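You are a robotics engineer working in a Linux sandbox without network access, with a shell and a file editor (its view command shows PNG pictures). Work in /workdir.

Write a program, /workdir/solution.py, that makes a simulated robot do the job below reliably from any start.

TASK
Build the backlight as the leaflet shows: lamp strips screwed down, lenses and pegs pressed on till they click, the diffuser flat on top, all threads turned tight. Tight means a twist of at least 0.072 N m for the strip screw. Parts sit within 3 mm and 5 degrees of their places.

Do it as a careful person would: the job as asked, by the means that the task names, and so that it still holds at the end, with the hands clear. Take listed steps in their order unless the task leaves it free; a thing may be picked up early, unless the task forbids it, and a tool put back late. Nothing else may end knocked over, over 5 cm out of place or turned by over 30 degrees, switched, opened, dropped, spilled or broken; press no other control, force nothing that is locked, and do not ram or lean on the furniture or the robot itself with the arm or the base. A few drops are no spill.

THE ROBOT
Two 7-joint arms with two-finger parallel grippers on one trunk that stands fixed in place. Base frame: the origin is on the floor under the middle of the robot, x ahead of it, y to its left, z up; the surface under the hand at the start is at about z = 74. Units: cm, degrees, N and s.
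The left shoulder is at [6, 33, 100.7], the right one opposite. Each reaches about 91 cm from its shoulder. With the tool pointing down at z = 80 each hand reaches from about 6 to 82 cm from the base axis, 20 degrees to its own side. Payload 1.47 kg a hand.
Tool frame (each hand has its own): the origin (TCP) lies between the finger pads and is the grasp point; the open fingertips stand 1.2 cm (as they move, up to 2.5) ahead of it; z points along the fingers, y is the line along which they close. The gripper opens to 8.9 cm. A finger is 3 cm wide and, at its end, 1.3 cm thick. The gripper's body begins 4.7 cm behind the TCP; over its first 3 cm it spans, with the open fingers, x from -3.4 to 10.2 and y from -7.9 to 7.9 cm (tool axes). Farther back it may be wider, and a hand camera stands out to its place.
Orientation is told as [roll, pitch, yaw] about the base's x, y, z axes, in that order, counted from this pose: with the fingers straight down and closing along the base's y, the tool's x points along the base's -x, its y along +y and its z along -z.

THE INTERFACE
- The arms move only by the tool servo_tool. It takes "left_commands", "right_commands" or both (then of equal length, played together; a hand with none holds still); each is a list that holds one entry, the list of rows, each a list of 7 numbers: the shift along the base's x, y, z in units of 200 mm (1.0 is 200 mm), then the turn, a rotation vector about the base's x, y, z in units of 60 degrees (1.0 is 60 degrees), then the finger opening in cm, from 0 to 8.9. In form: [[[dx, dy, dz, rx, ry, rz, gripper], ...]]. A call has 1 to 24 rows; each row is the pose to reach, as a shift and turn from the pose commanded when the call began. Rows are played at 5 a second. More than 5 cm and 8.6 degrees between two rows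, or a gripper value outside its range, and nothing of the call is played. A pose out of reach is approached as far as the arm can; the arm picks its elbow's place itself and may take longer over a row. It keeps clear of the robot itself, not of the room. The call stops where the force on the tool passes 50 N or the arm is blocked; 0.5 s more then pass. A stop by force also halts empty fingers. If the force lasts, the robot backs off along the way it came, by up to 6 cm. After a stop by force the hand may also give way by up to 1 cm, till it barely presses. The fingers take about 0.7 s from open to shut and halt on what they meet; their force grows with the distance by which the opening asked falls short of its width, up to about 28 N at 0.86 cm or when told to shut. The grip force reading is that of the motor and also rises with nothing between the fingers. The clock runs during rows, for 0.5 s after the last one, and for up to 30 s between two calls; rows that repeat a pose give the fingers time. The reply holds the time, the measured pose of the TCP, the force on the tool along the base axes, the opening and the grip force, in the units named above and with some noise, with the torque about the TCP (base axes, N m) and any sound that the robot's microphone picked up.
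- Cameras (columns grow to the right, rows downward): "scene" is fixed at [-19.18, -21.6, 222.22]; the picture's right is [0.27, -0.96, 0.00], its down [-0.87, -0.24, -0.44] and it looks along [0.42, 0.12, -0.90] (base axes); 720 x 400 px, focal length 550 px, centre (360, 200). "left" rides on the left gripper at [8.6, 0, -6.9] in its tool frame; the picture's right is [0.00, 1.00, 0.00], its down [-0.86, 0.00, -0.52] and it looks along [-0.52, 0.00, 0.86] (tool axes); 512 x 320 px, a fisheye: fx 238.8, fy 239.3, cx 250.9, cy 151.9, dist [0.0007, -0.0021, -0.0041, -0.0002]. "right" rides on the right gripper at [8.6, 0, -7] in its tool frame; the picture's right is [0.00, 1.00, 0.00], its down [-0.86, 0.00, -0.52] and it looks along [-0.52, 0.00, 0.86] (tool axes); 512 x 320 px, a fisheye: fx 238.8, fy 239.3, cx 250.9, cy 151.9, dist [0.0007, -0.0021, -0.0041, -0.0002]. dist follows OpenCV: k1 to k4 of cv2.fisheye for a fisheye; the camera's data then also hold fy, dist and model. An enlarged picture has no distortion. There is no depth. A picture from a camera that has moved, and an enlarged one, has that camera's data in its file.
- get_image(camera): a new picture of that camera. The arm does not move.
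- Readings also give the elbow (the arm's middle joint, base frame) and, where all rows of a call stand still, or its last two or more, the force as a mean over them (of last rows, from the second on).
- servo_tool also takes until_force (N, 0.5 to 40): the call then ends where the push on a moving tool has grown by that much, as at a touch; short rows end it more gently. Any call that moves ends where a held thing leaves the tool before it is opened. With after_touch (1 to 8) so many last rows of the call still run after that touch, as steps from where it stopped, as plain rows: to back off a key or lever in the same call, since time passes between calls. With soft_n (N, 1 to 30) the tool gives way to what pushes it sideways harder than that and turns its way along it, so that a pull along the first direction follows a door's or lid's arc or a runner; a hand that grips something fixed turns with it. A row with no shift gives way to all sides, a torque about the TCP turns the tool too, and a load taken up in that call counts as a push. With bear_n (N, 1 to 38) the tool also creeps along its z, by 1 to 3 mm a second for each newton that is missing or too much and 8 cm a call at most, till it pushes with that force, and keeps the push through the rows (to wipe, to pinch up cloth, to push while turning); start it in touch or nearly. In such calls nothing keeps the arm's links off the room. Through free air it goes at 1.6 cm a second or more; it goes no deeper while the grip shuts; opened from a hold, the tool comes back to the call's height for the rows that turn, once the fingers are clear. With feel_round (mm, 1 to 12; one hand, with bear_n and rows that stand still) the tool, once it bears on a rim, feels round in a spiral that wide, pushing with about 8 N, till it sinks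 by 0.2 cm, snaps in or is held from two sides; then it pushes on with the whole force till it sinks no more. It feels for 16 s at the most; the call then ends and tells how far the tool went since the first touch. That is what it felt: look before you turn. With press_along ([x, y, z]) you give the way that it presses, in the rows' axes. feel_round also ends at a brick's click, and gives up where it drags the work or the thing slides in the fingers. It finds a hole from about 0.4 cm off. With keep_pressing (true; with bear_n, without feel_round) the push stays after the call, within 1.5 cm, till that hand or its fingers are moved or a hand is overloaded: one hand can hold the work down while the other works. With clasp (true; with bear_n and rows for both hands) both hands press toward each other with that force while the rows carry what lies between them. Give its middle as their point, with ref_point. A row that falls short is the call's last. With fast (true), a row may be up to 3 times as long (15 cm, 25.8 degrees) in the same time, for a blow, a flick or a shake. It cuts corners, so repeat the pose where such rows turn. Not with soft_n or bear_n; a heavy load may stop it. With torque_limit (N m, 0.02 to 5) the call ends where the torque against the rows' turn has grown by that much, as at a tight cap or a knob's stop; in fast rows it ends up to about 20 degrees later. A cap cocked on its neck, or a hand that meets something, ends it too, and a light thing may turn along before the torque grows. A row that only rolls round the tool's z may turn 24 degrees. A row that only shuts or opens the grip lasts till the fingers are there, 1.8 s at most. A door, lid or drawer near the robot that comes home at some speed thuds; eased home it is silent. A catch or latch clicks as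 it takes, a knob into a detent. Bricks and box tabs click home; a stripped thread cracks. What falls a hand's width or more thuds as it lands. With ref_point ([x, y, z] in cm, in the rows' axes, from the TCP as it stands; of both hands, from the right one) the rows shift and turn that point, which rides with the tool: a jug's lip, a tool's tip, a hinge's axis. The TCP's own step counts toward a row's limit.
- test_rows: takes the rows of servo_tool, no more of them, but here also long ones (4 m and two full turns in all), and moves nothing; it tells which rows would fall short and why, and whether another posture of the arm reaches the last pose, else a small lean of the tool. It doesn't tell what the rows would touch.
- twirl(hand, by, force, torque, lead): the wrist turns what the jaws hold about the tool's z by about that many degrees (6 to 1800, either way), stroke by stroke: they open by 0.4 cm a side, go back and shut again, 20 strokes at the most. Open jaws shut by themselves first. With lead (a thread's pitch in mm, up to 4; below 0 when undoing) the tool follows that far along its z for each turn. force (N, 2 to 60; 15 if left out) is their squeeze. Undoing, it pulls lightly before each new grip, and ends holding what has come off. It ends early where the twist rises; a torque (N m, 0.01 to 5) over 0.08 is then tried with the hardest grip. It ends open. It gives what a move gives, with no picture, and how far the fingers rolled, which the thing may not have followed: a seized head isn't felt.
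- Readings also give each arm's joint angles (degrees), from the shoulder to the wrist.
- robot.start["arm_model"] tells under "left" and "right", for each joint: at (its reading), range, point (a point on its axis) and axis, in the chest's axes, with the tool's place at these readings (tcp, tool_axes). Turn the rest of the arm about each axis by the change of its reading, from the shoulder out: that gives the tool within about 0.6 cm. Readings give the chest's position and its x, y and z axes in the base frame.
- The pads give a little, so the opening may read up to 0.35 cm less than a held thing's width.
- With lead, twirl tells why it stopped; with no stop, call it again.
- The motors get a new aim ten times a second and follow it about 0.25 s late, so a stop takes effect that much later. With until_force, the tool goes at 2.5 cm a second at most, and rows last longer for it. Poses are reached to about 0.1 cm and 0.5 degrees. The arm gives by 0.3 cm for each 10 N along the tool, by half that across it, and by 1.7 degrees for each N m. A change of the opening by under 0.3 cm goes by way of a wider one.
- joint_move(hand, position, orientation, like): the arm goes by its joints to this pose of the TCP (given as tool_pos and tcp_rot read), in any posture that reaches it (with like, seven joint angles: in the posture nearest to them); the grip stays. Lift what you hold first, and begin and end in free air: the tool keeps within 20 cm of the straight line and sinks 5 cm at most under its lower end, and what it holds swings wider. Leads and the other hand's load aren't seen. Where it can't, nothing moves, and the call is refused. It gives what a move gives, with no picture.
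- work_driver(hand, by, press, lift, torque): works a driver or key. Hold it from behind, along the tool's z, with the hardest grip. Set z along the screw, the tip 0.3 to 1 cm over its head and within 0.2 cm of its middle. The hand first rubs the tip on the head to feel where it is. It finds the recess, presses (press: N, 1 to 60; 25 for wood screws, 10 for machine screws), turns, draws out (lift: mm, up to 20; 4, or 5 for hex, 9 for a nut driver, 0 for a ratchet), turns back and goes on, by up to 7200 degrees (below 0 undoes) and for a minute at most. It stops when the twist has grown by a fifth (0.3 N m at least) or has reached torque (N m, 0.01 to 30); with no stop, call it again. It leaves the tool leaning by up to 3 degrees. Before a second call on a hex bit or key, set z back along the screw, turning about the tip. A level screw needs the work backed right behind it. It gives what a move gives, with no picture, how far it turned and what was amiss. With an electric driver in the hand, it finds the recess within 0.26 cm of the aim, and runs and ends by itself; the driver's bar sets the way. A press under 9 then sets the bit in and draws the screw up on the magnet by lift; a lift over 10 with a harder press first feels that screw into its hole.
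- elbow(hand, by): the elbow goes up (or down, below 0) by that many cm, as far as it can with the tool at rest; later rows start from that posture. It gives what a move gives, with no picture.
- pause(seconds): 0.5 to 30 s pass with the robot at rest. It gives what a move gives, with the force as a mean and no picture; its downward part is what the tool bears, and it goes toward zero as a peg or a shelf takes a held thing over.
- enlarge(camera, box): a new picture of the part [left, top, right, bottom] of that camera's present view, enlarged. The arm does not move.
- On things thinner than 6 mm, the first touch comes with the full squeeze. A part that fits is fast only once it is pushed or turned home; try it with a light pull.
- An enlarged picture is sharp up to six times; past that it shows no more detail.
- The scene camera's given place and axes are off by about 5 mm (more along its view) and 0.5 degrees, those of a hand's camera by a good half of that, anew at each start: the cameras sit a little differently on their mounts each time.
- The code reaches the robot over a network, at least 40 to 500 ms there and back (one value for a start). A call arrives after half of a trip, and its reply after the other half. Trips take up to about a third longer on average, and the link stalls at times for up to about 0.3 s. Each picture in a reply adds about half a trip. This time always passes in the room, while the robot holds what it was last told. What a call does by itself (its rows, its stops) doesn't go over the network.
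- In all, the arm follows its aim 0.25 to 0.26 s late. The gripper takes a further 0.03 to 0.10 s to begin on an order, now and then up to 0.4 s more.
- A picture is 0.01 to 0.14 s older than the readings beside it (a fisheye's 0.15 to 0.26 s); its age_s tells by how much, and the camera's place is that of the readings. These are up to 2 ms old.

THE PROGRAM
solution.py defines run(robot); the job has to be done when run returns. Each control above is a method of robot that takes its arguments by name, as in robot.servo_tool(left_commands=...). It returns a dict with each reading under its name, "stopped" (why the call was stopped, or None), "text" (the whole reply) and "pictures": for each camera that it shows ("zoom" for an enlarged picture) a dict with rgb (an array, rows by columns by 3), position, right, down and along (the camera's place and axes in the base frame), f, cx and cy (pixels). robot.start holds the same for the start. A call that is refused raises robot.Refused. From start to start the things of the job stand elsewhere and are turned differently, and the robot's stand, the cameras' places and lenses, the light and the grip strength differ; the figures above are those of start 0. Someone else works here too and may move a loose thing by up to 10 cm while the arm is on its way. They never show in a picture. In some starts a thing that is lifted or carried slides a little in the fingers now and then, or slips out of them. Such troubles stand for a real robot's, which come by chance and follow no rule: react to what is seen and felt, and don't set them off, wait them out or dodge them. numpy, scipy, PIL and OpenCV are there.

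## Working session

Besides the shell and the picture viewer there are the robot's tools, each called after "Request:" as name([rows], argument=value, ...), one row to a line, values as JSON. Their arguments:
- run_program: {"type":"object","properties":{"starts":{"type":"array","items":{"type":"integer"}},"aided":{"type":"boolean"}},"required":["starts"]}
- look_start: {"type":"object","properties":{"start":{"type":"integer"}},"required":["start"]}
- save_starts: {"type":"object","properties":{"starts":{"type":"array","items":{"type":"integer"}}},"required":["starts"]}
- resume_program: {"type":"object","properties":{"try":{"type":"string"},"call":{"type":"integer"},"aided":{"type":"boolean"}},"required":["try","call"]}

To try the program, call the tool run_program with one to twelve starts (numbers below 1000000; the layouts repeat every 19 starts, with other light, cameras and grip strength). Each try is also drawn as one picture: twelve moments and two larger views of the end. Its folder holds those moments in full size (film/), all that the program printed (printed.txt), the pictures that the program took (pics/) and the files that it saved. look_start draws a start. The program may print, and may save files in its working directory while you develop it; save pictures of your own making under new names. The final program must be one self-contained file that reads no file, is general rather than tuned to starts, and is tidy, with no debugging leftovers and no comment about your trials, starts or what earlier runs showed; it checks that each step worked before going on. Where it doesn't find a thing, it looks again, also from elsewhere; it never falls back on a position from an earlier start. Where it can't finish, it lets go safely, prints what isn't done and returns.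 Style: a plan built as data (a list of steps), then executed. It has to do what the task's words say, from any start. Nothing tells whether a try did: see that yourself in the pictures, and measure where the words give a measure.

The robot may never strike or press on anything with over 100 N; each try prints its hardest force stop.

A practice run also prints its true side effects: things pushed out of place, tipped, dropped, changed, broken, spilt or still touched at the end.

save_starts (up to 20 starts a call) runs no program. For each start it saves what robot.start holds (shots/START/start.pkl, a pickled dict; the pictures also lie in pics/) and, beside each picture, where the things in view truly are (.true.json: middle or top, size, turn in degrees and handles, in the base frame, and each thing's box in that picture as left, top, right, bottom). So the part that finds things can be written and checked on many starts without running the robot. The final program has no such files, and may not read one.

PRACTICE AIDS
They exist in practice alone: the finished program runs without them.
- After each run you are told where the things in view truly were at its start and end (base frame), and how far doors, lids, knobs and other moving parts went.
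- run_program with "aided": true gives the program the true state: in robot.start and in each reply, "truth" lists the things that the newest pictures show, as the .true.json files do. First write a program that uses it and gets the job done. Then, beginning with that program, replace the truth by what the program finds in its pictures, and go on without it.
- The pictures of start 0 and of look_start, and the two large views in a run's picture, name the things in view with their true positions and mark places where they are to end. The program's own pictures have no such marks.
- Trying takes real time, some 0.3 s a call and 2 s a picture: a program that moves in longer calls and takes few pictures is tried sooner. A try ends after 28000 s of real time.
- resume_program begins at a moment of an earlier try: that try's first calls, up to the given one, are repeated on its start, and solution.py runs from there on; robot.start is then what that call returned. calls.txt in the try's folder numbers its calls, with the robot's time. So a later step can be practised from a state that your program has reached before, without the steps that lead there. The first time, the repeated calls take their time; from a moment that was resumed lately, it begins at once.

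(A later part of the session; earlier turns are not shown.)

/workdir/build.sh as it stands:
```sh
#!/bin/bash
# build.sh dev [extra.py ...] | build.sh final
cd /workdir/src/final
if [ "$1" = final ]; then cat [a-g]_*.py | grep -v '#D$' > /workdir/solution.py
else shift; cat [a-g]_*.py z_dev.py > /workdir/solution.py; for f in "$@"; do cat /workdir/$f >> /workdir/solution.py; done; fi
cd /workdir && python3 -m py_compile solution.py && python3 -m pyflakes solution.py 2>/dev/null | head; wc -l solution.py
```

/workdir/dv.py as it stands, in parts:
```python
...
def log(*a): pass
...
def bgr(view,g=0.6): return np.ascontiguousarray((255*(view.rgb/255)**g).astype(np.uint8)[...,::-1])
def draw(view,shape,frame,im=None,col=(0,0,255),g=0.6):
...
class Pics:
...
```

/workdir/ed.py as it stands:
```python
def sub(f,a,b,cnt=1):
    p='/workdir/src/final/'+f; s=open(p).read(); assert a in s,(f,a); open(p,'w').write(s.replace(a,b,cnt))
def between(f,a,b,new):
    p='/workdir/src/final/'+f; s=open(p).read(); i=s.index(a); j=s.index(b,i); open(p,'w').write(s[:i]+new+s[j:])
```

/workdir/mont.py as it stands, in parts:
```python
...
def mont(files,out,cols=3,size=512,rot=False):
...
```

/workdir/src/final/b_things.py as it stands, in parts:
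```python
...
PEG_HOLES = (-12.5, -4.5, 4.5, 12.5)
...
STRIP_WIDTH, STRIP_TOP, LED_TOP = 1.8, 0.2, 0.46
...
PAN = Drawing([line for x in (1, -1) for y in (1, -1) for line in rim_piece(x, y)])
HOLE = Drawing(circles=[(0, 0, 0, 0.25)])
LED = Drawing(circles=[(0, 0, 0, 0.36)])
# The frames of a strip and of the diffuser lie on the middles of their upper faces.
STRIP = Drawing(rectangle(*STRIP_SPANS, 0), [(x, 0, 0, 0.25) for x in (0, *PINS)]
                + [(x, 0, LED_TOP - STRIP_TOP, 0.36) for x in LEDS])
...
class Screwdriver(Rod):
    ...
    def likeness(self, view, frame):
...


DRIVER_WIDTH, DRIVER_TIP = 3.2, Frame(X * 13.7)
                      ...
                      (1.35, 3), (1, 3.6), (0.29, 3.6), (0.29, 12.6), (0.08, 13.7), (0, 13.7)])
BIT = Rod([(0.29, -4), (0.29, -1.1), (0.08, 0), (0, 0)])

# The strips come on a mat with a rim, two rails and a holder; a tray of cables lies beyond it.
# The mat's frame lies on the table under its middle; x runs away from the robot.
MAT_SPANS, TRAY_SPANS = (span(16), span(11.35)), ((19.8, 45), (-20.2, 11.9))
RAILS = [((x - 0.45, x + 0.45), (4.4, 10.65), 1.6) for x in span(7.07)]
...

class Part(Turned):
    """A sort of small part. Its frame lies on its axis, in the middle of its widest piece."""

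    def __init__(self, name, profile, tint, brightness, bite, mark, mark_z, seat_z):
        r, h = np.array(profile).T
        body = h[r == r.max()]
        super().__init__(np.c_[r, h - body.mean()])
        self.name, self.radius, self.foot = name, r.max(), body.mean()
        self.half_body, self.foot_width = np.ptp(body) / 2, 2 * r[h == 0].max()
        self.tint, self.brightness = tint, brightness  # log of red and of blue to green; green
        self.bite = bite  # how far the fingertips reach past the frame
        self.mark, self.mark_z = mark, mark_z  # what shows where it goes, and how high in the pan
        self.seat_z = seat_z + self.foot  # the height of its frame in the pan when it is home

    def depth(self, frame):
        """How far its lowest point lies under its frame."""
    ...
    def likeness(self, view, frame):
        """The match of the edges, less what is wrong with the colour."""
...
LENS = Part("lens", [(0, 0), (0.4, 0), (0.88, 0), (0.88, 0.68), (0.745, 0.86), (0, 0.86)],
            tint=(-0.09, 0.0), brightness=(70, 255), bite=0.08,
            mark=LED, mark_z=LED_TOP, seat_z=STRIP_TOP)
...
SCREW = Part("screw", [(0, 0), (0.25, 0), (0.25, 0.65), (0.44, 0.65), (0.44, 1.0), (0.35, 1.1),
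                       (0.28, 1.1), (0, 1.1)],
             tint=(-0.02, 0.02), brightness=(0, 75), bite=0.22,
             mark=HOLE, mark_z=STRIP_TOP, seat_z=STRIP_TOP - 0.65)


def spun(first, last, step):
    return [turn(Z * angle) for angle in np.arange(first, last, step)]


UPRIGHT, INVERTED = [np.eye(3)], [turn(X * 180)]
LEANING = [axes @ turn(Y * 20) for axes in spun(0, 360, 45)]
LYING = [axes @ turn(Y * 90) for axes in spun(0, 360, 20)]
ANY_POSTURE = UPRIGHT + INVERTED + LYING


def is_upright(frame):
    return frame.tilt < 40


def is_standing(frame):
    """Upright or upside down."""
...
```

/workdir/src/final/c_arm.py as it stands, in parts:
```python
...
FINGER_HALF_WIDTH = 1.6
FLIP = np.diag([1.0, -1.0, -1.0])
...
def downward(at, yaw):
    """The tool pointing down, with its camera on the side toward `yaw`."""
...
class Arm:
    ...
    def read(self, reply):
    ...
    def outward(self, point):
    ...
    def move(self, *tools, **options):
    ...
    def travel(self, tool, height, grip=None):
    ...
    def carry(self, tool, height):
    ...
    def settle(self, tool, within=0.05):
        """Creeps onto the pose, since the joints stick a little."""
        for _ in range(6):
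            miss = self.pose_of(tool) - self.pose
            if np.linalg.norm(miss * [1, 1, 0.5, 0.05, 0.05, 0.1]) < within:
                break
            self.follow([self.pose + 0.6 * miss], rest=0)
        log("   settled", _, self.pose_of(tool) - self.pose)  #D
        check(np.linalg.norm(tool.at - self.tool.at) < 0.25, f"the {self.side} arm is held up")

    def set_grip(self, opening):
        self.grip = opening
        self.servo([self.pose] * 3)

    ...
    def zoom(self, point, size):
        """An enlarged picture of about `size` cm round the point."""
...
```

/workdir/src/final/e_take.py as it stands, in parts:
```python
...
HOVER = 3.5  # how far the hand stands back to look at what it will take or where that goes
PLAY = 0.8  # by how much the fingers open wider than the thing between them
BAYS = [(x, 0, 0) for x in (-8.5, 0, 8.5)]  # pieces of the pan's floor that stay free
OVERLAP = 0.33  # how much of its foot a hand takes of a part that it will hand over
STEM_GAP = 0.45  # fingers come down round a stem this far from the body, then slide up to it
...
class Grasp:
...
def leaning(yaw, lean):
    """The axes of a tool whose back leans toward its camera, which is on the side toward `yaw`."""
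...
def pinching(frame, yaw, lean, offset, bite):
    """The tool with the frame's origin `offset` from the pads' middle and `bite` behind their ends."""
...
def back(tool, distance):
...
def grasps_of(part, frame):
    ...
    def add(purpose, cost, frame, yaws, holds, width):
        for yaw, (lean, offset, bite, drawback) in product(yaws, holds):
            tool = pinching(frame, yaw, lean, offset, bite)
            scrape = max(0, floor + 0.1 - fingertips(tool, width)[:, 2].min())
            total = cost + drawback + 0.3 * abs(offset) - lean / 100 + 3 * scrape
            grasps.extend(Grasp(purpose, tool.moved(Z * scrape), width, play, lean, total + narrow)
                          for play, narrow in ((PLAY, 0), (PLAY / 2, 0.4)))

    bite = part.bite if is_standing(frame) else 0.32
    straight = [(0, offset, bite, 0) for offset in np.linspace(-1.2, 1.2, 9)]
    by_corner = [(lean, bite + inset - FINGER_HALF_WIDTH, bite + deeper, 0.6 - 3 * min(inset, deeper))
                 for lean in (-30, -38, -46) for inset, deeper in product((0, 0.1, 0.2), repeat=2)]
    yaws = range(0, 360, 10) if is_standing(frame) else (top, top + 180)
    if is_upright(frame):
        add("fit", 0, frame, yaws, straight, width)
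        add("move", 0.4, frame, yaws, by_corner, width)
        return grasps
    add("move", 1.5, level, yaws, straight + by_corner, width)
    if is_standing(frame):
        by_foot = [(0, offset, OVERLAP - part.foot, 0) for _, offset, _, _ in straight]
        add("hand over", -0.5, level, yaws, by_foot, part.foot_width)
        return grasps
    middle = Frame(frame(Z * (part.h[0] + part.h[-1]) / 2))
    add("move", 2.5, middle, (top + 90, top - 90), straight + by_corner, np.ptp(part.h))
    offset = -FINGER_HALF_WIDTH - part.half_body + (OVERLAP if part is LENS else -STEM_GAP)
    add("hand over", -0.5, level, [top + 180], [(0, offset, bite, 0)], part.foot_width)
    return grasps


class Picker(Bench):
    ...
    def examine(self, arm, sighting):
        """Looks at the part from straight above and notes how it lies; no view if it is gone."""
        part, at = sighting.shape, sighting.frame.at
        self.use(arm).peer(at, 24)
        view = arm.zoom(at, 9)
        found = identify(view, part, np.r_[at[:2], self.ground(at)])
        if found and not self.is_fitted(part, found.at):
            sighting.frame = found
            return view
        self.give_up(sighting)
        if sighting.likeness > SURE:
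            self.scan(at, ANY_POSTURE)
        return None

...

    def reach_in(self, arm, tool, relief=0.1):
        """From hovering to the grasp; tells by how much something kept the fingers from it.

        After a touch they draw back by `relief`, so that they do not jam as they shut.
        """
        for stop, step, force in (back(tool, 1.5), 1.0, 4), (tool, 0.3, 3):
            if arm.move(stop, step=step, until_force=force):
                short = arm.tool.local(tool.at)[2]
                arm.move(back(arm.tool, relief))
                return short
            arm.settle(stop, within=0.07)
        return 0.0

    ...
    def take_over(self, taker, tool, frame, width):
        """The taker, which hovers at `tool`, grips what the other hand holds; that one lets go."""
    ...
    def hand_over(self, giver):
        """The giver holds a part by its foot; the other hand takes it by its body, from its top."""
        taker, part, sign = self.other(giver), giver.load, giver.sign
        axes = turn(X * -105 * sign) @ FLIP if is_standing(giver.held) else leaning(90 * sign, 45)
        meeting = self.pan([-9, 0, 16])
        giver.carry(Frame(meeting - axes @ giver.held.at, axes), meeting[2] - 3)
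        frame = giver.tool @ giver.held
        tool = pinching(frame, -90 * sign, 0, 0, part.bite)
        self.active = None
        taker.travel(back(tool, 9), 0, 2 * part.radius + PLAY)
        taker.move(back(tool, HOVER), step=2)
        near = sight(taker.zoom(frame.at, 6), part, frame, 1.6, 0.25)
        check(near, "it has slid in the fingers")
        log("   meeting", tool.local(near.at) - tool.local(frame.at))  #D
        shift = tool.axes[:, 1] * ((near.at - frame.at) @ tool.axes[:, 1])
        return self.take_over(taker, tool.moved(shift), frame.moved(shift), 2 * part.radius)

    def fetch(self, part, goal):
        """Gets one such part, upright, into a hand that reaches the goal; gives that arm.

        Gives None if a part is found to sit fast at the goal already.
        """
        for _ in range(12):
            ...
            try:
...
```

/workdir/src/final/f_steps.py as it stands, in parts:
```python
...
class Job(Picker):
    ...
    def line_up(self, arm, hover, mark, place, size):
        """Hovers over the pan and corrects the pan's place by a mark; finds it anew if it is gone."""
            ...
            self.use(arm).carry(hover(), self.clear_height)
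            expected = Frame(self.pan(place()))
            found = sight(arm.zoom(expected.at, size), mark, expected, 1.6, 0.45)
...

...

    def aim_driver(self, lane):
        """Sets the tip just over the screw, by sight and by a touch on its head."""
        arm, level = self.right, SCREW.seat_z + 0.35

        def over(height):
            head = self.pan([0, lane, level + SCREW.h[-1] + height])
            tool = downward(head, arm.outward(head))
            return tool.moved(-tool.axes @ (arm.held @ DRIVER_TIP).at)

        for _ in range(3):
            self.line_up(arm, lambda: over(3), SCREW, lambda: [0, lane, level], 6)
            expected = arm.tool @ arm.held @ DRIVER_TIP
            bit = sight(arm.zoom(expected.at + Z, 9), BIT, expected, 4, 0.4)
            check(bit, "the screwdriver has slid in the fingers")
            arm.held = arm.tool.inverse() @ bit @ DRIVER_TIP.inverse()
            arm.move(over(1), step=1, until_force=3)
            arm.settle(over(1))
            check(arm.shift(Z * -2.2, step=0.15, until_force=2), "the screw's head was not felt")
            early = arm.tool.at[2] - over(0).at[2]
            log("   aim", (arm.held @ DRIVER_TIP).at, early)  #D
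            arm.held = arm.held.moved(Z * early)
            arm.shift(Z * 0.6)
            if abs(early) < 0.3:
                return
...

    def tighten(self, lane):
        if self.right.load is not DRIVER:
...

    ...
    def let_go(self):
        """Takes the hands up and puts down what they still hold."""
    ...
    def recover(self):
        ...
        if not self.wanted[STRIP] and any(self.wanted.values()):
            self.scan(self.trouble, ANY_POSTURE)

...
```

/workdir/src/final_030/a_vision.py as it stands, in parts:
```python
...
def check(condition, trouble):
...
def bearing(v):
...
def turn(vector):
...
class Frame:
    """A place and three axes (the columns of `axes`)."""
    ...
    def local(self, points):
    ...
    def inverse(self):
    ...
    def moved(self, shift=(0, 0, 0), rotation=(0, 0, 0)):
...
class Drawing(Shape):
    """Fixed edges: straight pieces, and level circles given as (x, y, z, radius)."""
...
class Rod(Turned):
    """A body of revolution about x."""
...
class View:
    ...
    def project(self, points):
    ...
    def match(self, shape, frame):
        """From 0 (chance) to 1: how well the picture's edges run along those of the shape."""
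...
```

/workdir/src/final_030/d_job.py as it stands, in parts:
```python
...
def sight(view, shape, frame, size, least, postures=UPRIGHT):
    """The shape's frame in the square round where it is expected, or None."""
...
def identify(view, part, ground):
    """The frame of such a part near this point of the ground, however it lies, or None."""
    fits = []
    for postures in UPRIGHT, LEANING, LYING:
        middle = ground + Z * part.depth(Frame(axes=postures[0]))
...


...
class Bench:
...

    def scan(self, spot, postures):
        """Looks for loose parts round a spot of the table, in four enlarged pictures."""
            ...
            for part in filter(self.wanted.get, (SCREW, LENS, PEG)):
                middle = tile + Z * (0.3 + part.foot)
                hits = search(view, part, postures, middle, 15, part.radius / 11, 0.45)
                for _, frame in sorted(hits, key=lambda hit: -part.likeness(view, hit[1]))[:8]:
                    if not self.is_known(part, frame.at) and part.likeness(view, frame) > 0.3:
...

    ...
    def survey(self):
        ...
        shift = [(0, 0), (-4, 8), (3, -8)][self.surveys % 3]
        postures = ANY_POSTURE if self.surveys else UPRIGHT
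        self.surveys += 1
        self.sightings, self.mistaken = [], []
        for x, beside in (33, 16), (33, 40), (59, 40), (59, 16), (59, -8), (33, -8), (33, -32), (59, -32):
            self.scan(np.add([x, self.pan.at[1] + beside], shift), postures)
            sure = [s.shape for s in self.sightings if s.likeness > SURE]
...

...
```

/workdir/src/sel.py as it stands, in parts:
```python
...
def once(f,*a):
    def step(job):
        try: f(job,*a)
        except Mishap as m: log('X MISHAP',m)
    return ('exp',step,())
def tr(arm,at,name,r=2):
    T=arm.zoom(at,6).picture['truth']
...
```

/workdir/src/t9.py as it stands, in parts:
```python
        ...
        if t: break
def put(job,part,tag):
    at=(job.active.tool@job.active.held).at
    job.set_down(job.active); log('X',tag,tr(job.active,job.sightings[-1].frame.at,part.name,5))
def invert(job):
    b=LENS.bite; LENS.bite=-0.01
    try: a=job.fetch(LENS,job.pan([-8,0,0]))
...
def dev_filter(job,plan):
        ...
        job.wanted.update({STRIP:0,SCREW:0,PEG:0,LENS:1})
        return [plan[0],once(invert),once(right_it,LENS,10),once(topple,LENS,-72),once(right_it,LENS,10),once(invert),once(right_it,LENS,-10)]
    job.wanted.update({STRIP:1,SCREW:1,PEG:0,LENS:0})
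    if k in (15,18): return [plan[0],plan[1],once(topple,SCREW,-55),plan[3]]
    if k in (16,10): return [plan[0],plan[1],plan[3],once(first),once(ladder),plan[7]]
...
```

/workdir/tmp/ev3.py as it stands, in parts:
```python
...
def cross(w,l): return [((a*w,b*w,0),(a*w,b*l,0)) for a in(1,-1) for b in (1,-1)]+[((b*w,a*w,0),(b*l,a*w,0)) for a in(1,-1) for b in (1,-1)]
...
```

View /workdir/tmp/m.png

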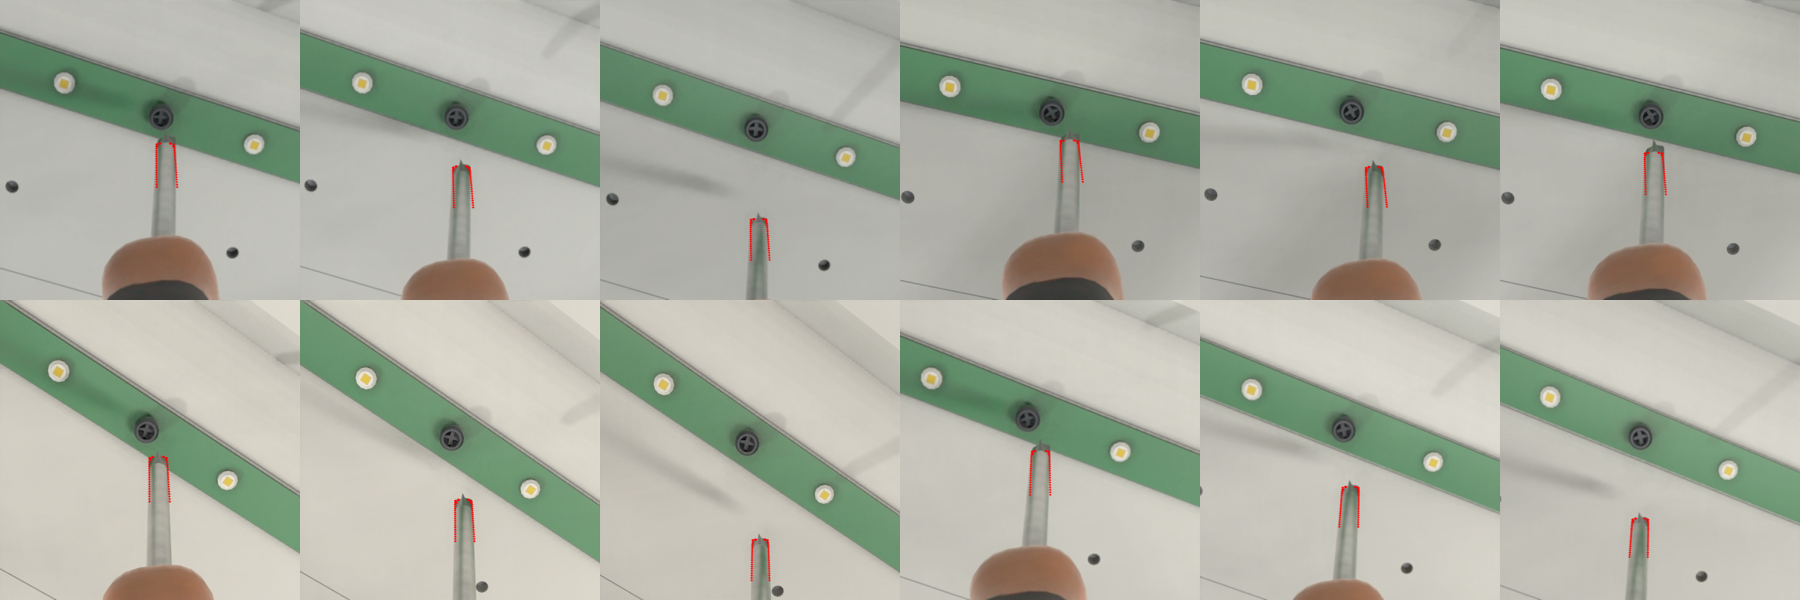

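```bash
cd /workdir && python3 - <<'E'
exec(open('ed.py').read())
# shapes
between('b_things.py','BIT = Rod(','\n\n# The strips come','''# The outline of its shaft and of the blades at its tip, as the camera of the hand sees it.
BIT = Drawing([line for side in (Y, -Y) for line in [(0.29 * side, 0.29 * side - 3 * Z)]
               + 5 * [(0.27 * side, 0.08 * side), (0.04 * side + 0.08 * X, 0.02 * side + 0.27 * X)]],
              pitch=0.15)''')
sub('b_things.py','''HOLE = Drawing(circles=[(0, 0, 0, 0.25)])
''','''HOLE = Drawing(circles=[(0, 0, 0, 0.25)])
MIDDLE_HOLES = Drawing(circles=[(x, 0, 0, 0.25) for x in PEG_HOLES[1:3]])
''')
between('b_things.py','\n\ndef spun(','def is_upright','\n\n')
sub('b_things.py','class Part(Turned):','''def spun(first, last, step):
    return [turn(Z * angle) for angle in np.arange(first, last, step)]


UPRIGHT, INVERTED = [np.eye(3)], [turn(X * 180)]
LEANING = [axes @ turn(Y * 20) for axes in spun(0, 360, 45)]


class Part(Turned):''')
sub('b_things.py','mark, mark_z, seat_z):','mark, mark_z, seat_z, rest=90):')
sub('b_things.py','''when it is home
''','''when it is home
        self.lying = [axes @ turn(Y * rest) for axes in spun(0, 360, 20)]
''')
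sub('b_things.py','seat_z=STRIP_TOP - 0.65)','seat_z=STRIP_TOP - 0.65, rest=69)')
sub('d_job.py','UPRIGHT, LEANING, LYING:','UPRIGHT, LEANING, part.lying:')
sub('d_job.py','def scan(self, spot, postures):','def scan(self, spot, any_posture=True):')
sub('d_job.py','''                middle = tile + Z * (0.3 + part.foot)
''','''                middle = tile + Z * (0.3 + part.foot)
                postures = UPRIGHT + (INVERTED + part.lying) * any_posture
''')
sub('d_job.py','        postures = ANY_POSTURE if self.surveys else UPRIGHT\n','')
sub('d_job.py','shift), postures)','shift), self.surveys > 1)')
sub('e_take.py','self.scan(at, ANY_POSTURE)','self.scan(at)')
sub('f_steps.py','self.scan(self.trouble, ANY_POSTURE)','self.scan(self.trouble)')
# arm
sub('c_arm.py','miss * [1, 1, 0.5, 0.05','miss * [1, 1, 1, 0.05')
sub('c_arm.py','''    def set_grip(self''','''    def point(self, tip, target):
        """Creeps till `tip`, which is given in the tool's frame, is at the target."""
        for _ in range(10):
            miss = target - self.tool(tip)
            if np.linalg.norm(miss) < 0.07:
                break
            self.shift(0.6 * miss, rest=0)
        log("   pointed", _, target - self.tool(tip))  #D

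    def set_grip(self''')
# take
sub('e_take.py','OVERLAP = 0.33','OVERLAP = 0.36')
sub('e_take.py','floor + 0.1 - fingertips','floor + 0.05 - fingertips')
sub('e_take.py','relief=0.1):','relief=0.08):')
between('e_take.py','    offset = -FINGER_HALF_WIDTH - part.half_body','    return grasps\n\n\nclass Picker','''    body = part.half_body + 0.7 * part.radius * abs(frame.axes[2, 2])
    offset = -FINGER_HALF_WIDTH - body + (OVERLAP if part is LENS else -STEM_GAP)
    add("hand over", -0.8, level, [top + 180], [(0, offset, 0.42, 0)], part.foot_width)
''')
between('e_take.py','        axes = turn(X * -105','    def fetch','''        meeting = Frame(self.pan([-9, 0, 16]), leaning(90 * sign, 45))
        if is_standing(giver.held):
            giver.carry(downward(meeting.at, 0), meeting.at[2])
            meeting.axes = turn(X * -105 * sign) @ FLIP
        giver.carry(meeting @ Frame(-giver.held.at), meeting.at[2] - 3)
        frame = giver.tool @ giver.held
        offset = -1.15 if part is SCREW else 0  # a screw lies askew; the hands would meet
        tool = pinching(frame, -90 * sign, 0, offset, part.bite)
        self.active = None
        taker.travel(back(tool, 9), 0, 2 * part.radius + PLAY)
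        taker.move(back(tool, HOVER), step=2)
        view = taker.zoom(frame.at, 6)
        view.camera = frame.inverse() @ view.camera
        near = sight(view, part, Frame(), 1.6, 0.25)
        check(near, "it has slid in the fingers")
        log("   meeting", tool.local(frame(near.at)) - tool.local(frame.at))  #D
        shift = tool.axes[:, 1] * (frame.axes @ near.at @ tool.axes[:, 1])
        return self.take_over(taker, tool.moved(shift), frame.moved(shift), 2 * part.radius)

''')
# steps
sub('f_steps.py','expected = Frame(self.pan(place()))','expected = self.pan @ Frame(place())')
between('f_steps.py','    def aim_driver','    def tighten','''    def aim_driver(self, lane):
        """Finds the tip by a touch on the pan's floor and by sight; sets it just over the screw."""
        arm = self.right
        tip = (arm.held @ DRIVER_TIP).at

        def over(*place):
            tool = downward(self.pan(place), arm.outward(self.pan.at))
            return tool.moved(-tool.axes @ tip)

        self.line_up(arm, lambda: over(0, 0, 3), MIDDLE_HOLES, lambda: [0, 0, 0], 14)
        arm.shift(Z * -2, step=0.5, until_force=2) or arm.shift(Z * -2.5, step=0.15, until_force=2)
        early = self.pan.local(arm.tool(tip))[2]
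        tip, arm.held = tip + Z * early, arm.held.moved(Z * early)
        arm.shift(Z * 2.5)
        bit = sight(arm.zoom(arm.tool(tip - Z), 7), BIT, arm.tool @ Frame(tip), 4, 0.4)
        check(bit, "the screwdriver has slid in the fingers")
        tip = arm.tool.local(bit.at)
        log("   aim", tip, early)  #D
        start = 0, lane, SCREW.seat_z + SCREW.h[-1] + 0.85
        arm.move(over(*start).moved(Z), over(*start), step=1.5)
        arm.point(tip, self.pan(start))

''')
E
grep -n "ANY_POSTURE\|LYING" src/final/*; sed -n '/^SCREW = /,$p' src/final/b_things.py
python3 - <<'E'
from dv import *
ims=[]
for run in '031_start16','031_start10','031_start4','031_start9':
    P=Pics(run)
    F=[f for f in P.fits if f[1]=='BIT'][1:3]
    for tag,n,ids,at,axes in F:
        v=P[ids[0]]
        tool=downward([0,0,0],bearing(np.cross(Z,v.camera.axes[:,0])))
        tool=Frame(v.camera.at-tool.axes@[8.6,0,-7],tool.axes)
        r=sight(v,BIT,tool@Frame([0,0,19.5]),4,0.2)
        print(run,tool.local(r.at).round(2),round(v.match(BIT,r),2))
        u,w=v.project(r.at).astype(int); ims.append(draw(v,BIT,r)[max(0,w-80):w+120,u-100:u+100])
for run,ids,at in (('031_start18',46,[42.3,2.8,74.9]),('031_start18',51,[63.7,8.3,74]),('031_start15',42,[41.4,2.2,74.9])):
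    v=Pics(run)[ids]; f=identify(v,SCREW,np.array(at)); print(f.at.round(2),f.tilt,SCREW.likeness(v,f))
    u,w=v.project(f.at).astype(int); ims.append(draw(v,SCREW,f)[max(0,w-100):w+100,u-100:u+100])
mont(ims,'tmp/m.png',6,280)
E
```

```text
SCREW = Part("screw", [(0, 0), (0.25, 0), (0.25, 0.65), (0.44, 0.65), (0.44, 1.0), (0.35, 1.1),
                       (0.28, 1.1), (0, 1.1)],
             tint=(-0.02, 0.02), brightness=(0, 75), bite=0.22,
             mark=HOLE, mark_z=STRIP_TOP, seat_z=STRIP_TOP - 0.65, rest=69)


def is_upright(frame):
    return frame.tilt < 40


def is_standing(frame):
    """Upright or upside down."""
    return abs(frame.tilt - 90) > 50


031_start16 [ 0.07  0.53 19.5 ] 0.69
031_start16 [-0.38  0.42 19.5 ] 0.67
031_start10 [ 0.42  0.73 19.5 ] 0.65
031_start10 [ 0.59  0.58 19.5 ] 0.77
031_start4 [-0.48  0.4  19.5 ] 0.59
031_start4 [-0.89  0.1  19.5 ] 0.68
031_start9 [ 0.12 -0.45 19.5 ] 0.68
031_start9 [ 0.17 -0.44 19.5 ] 0.63
[42.3   2.43 75.43] 69.0 0.6569204209299367
[63.41  8.26 74.53] 69.0 0.6219489898104578
[41.4   1.91 75.43] 69.0 0.6645320521305692
```

View /workdir/tmp/m.png

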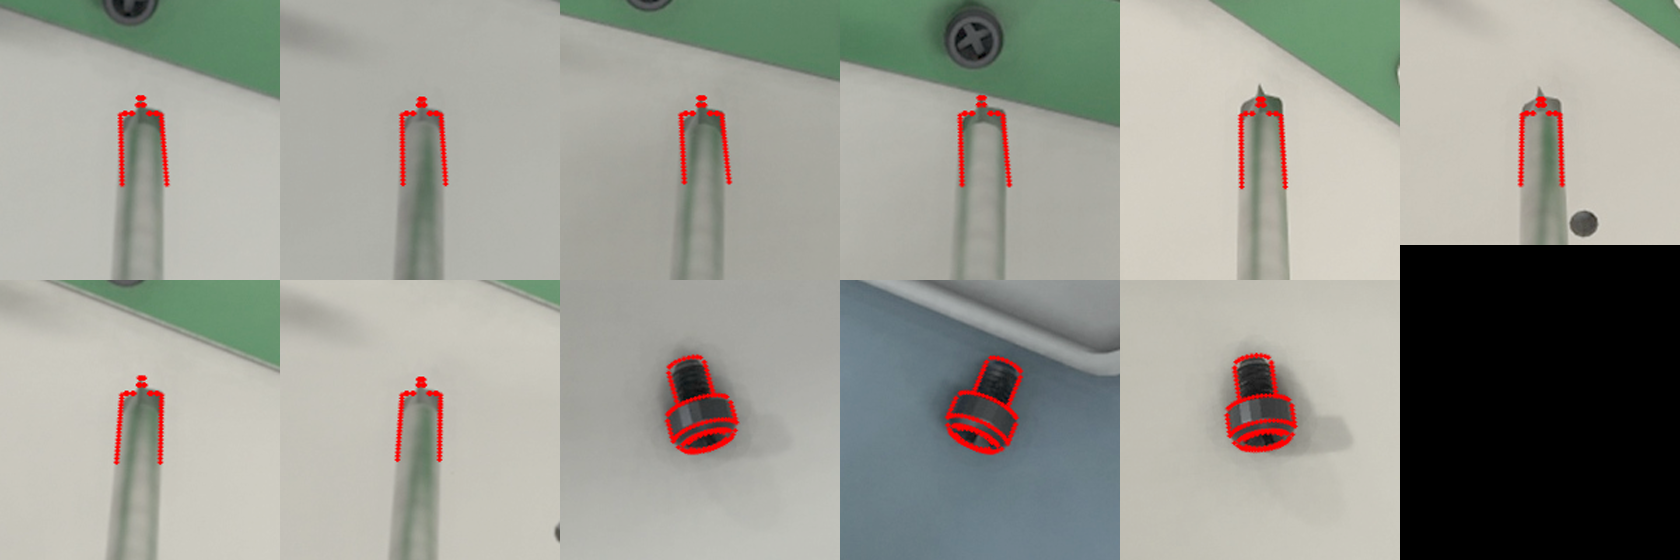

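```bash
cd /workdir && python3 - <<'E'
from dv import *
def bit(h):
    half=lambda s:[(0.29*s,0.29*s-3*Z)]+4*[(0.27*s+0.03*X,0.06*s+0.05*X),(0.05*s+0.08*X,0.01*s+0.27*X),(0.25*s+0.15*X-h*Z,0.06*s+0.28*X-h*Z)]
    return Drawing(half(Y)+half(-Y),pitch=0.15)
V=[]
for run in '031_start16','031_start10','031_start4','031_start9':
    P=Pics(run)
    for tag,n,ids,at,axes in [f for f in P.fits if f[1]=='BIT'][1:3]: V.append(P[ids[0]])
for h in 1.0,1.2,1.4,1.6:
  B=bit(h); ims=[]; o=[]
  for v in V:
        tool=downward([0,0,0],bearing(np.cross(Z,v.camera.axes[:,0])))
        tool=Frame(v.camera.at-tool.axes@[8.6,0,-7],tool.axes)
        r=sight(v,B,tool@Frame([0,0,19.5]),4,0.2)
        o.append((round(tool.local(r.at)[0],2).item(),round(v.match(B,r),2).item()))
        u,w=v.project(r.at).astype(int)
        im=cv2.resize(bgr(v,1)[w-30:w+50,u-40:u+40],None,fx=4,fy=4,interpolation=cv2.INTER_CUBIC)
        for p in (v.project(r(B.points))-[u-40,w-30]+.5)*4: cv2.circle(im,tuple(p.astype(int)),2,(0,0,255),-1)
        ims.append(im)
  print(h,o)
  if h==1.4: mont(ims,'tmp/m.png',4,320)
E
```

```text
1.0 [(0.04, 0.74), (-0.41, 0.75), (0.39, 0.69), (0.53, 0.76), (-0.29, 0.74), (-0.72, 0.64), (0.09, 0.69), (0.14, 0.67)]
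1.2 [(0.05, 0.73), (-0.38, 0.71), (0.39, 0.74), (0.58, 0.84), (-0.29, 0.79), (-0.71, 0.7), (0.1, 0.69), (0.15, 0.7)]
1.4 [(0.06, 0.72), (-0.4, 0.52), (0.4, 0.67), (0.6, 0.78), (-0.27, 0.73), (-0.71, 0.63), (0.11, 0.62), (-0.03, 0.58)]
1.6 [(0.04, 0.6), (-0.41, 0.58), (0.39, 0.57), (0.58, 0.71), (-0.29, 0.64), (-0.92, 0.62), (0.09, 0.59), (-0.03, 0.62)]
```

View /workdir/tmp/m.png

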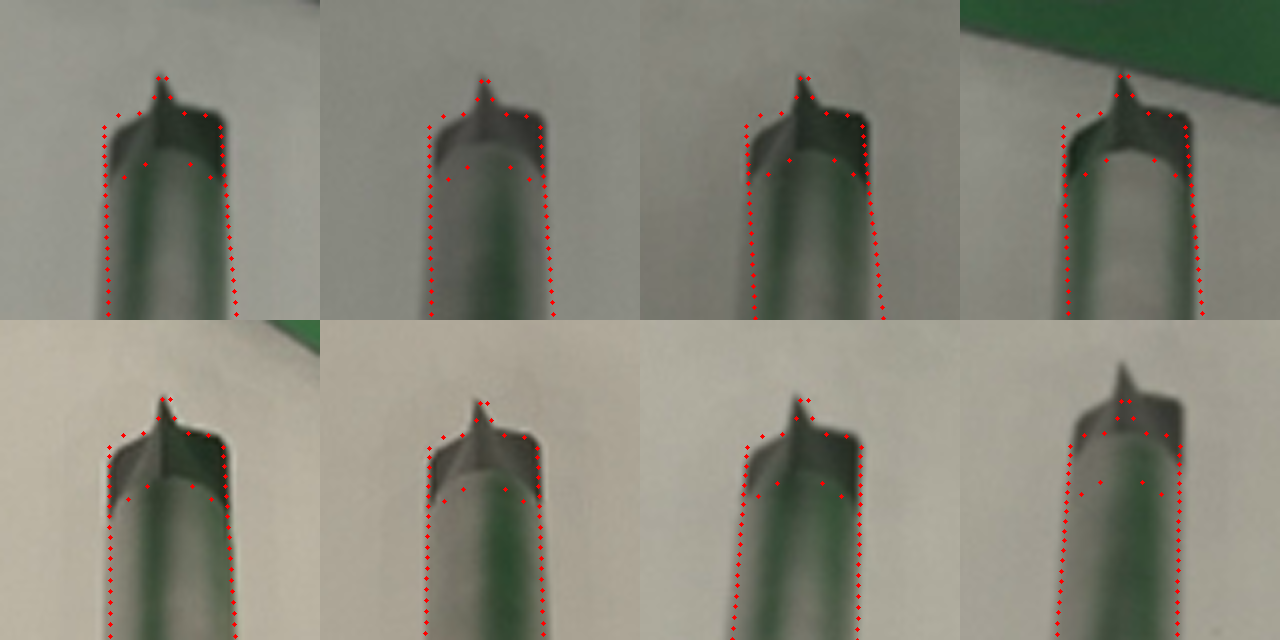

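```bash
cd /workdir && python3 - <<'E'
exec(open('ed.py').read())
between('b_things.py','# The outline of its shaft','\n\n# The strips come','''# Its shaft, the shaft's end and the blades at its tip, as the camera of the hand sees them.
BIT = Drawing([line for side in (Y, -Y) for line in [(0.29 * side, 0.29 * side - 3 * Z)] + 4 * [
    (0.25 * side + [0.15, 0, -1.15], 0.06 * side + [0.28, 0, -1.15]),
    (0.27 * side + 0.03 * X, 0.06 * side + 0.05 * X),
    (0.05 * side + 0.08 * X, 0.01 * side + 0.27 * X)]], pitch=0.15)''')
s=open('src/sel.py').read().replace("except Mishap as m: log('X MISHAP',m)","""except Mishap as m:
            log('X MISHAP',m)
            with suppress(Mishap): job.let_go()""")
open('src/sel.py','w').write(s)
s=open('src/t9.py').read()
s=s.replace("LENS.bite=-0.01","LENS.bite=0.02").replace("once(topple,LENS,-72),once(right_it,LENS,10),","")
s=s.replace("return [plan[0],plan[1],once(topple,SCREW,-55),plan[3]]","return [plan[0],once(topple,SCREW,-55),once(right_it,SCREW,10),once(topple,SCREW,-55),once(right_it,SCREW,-10)]").replace("    if k in (15,18): return","    if k in (15,18): job.wanted[STRIP]=0\n    if k in (15,18): return")
s=s.replace("def put(job,part,tag):\n","def put(job,part,tag):\n    log('X held',tr(job.active,(job.active.tool@job.active.held).at,part.name,2),(job.active.tool@job.active.held).at)\n")
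open('src/t9.py','w').write(s)
E
./build.sh dev src/sel.py src/t9.py
```

```text
1954 solution.py
```

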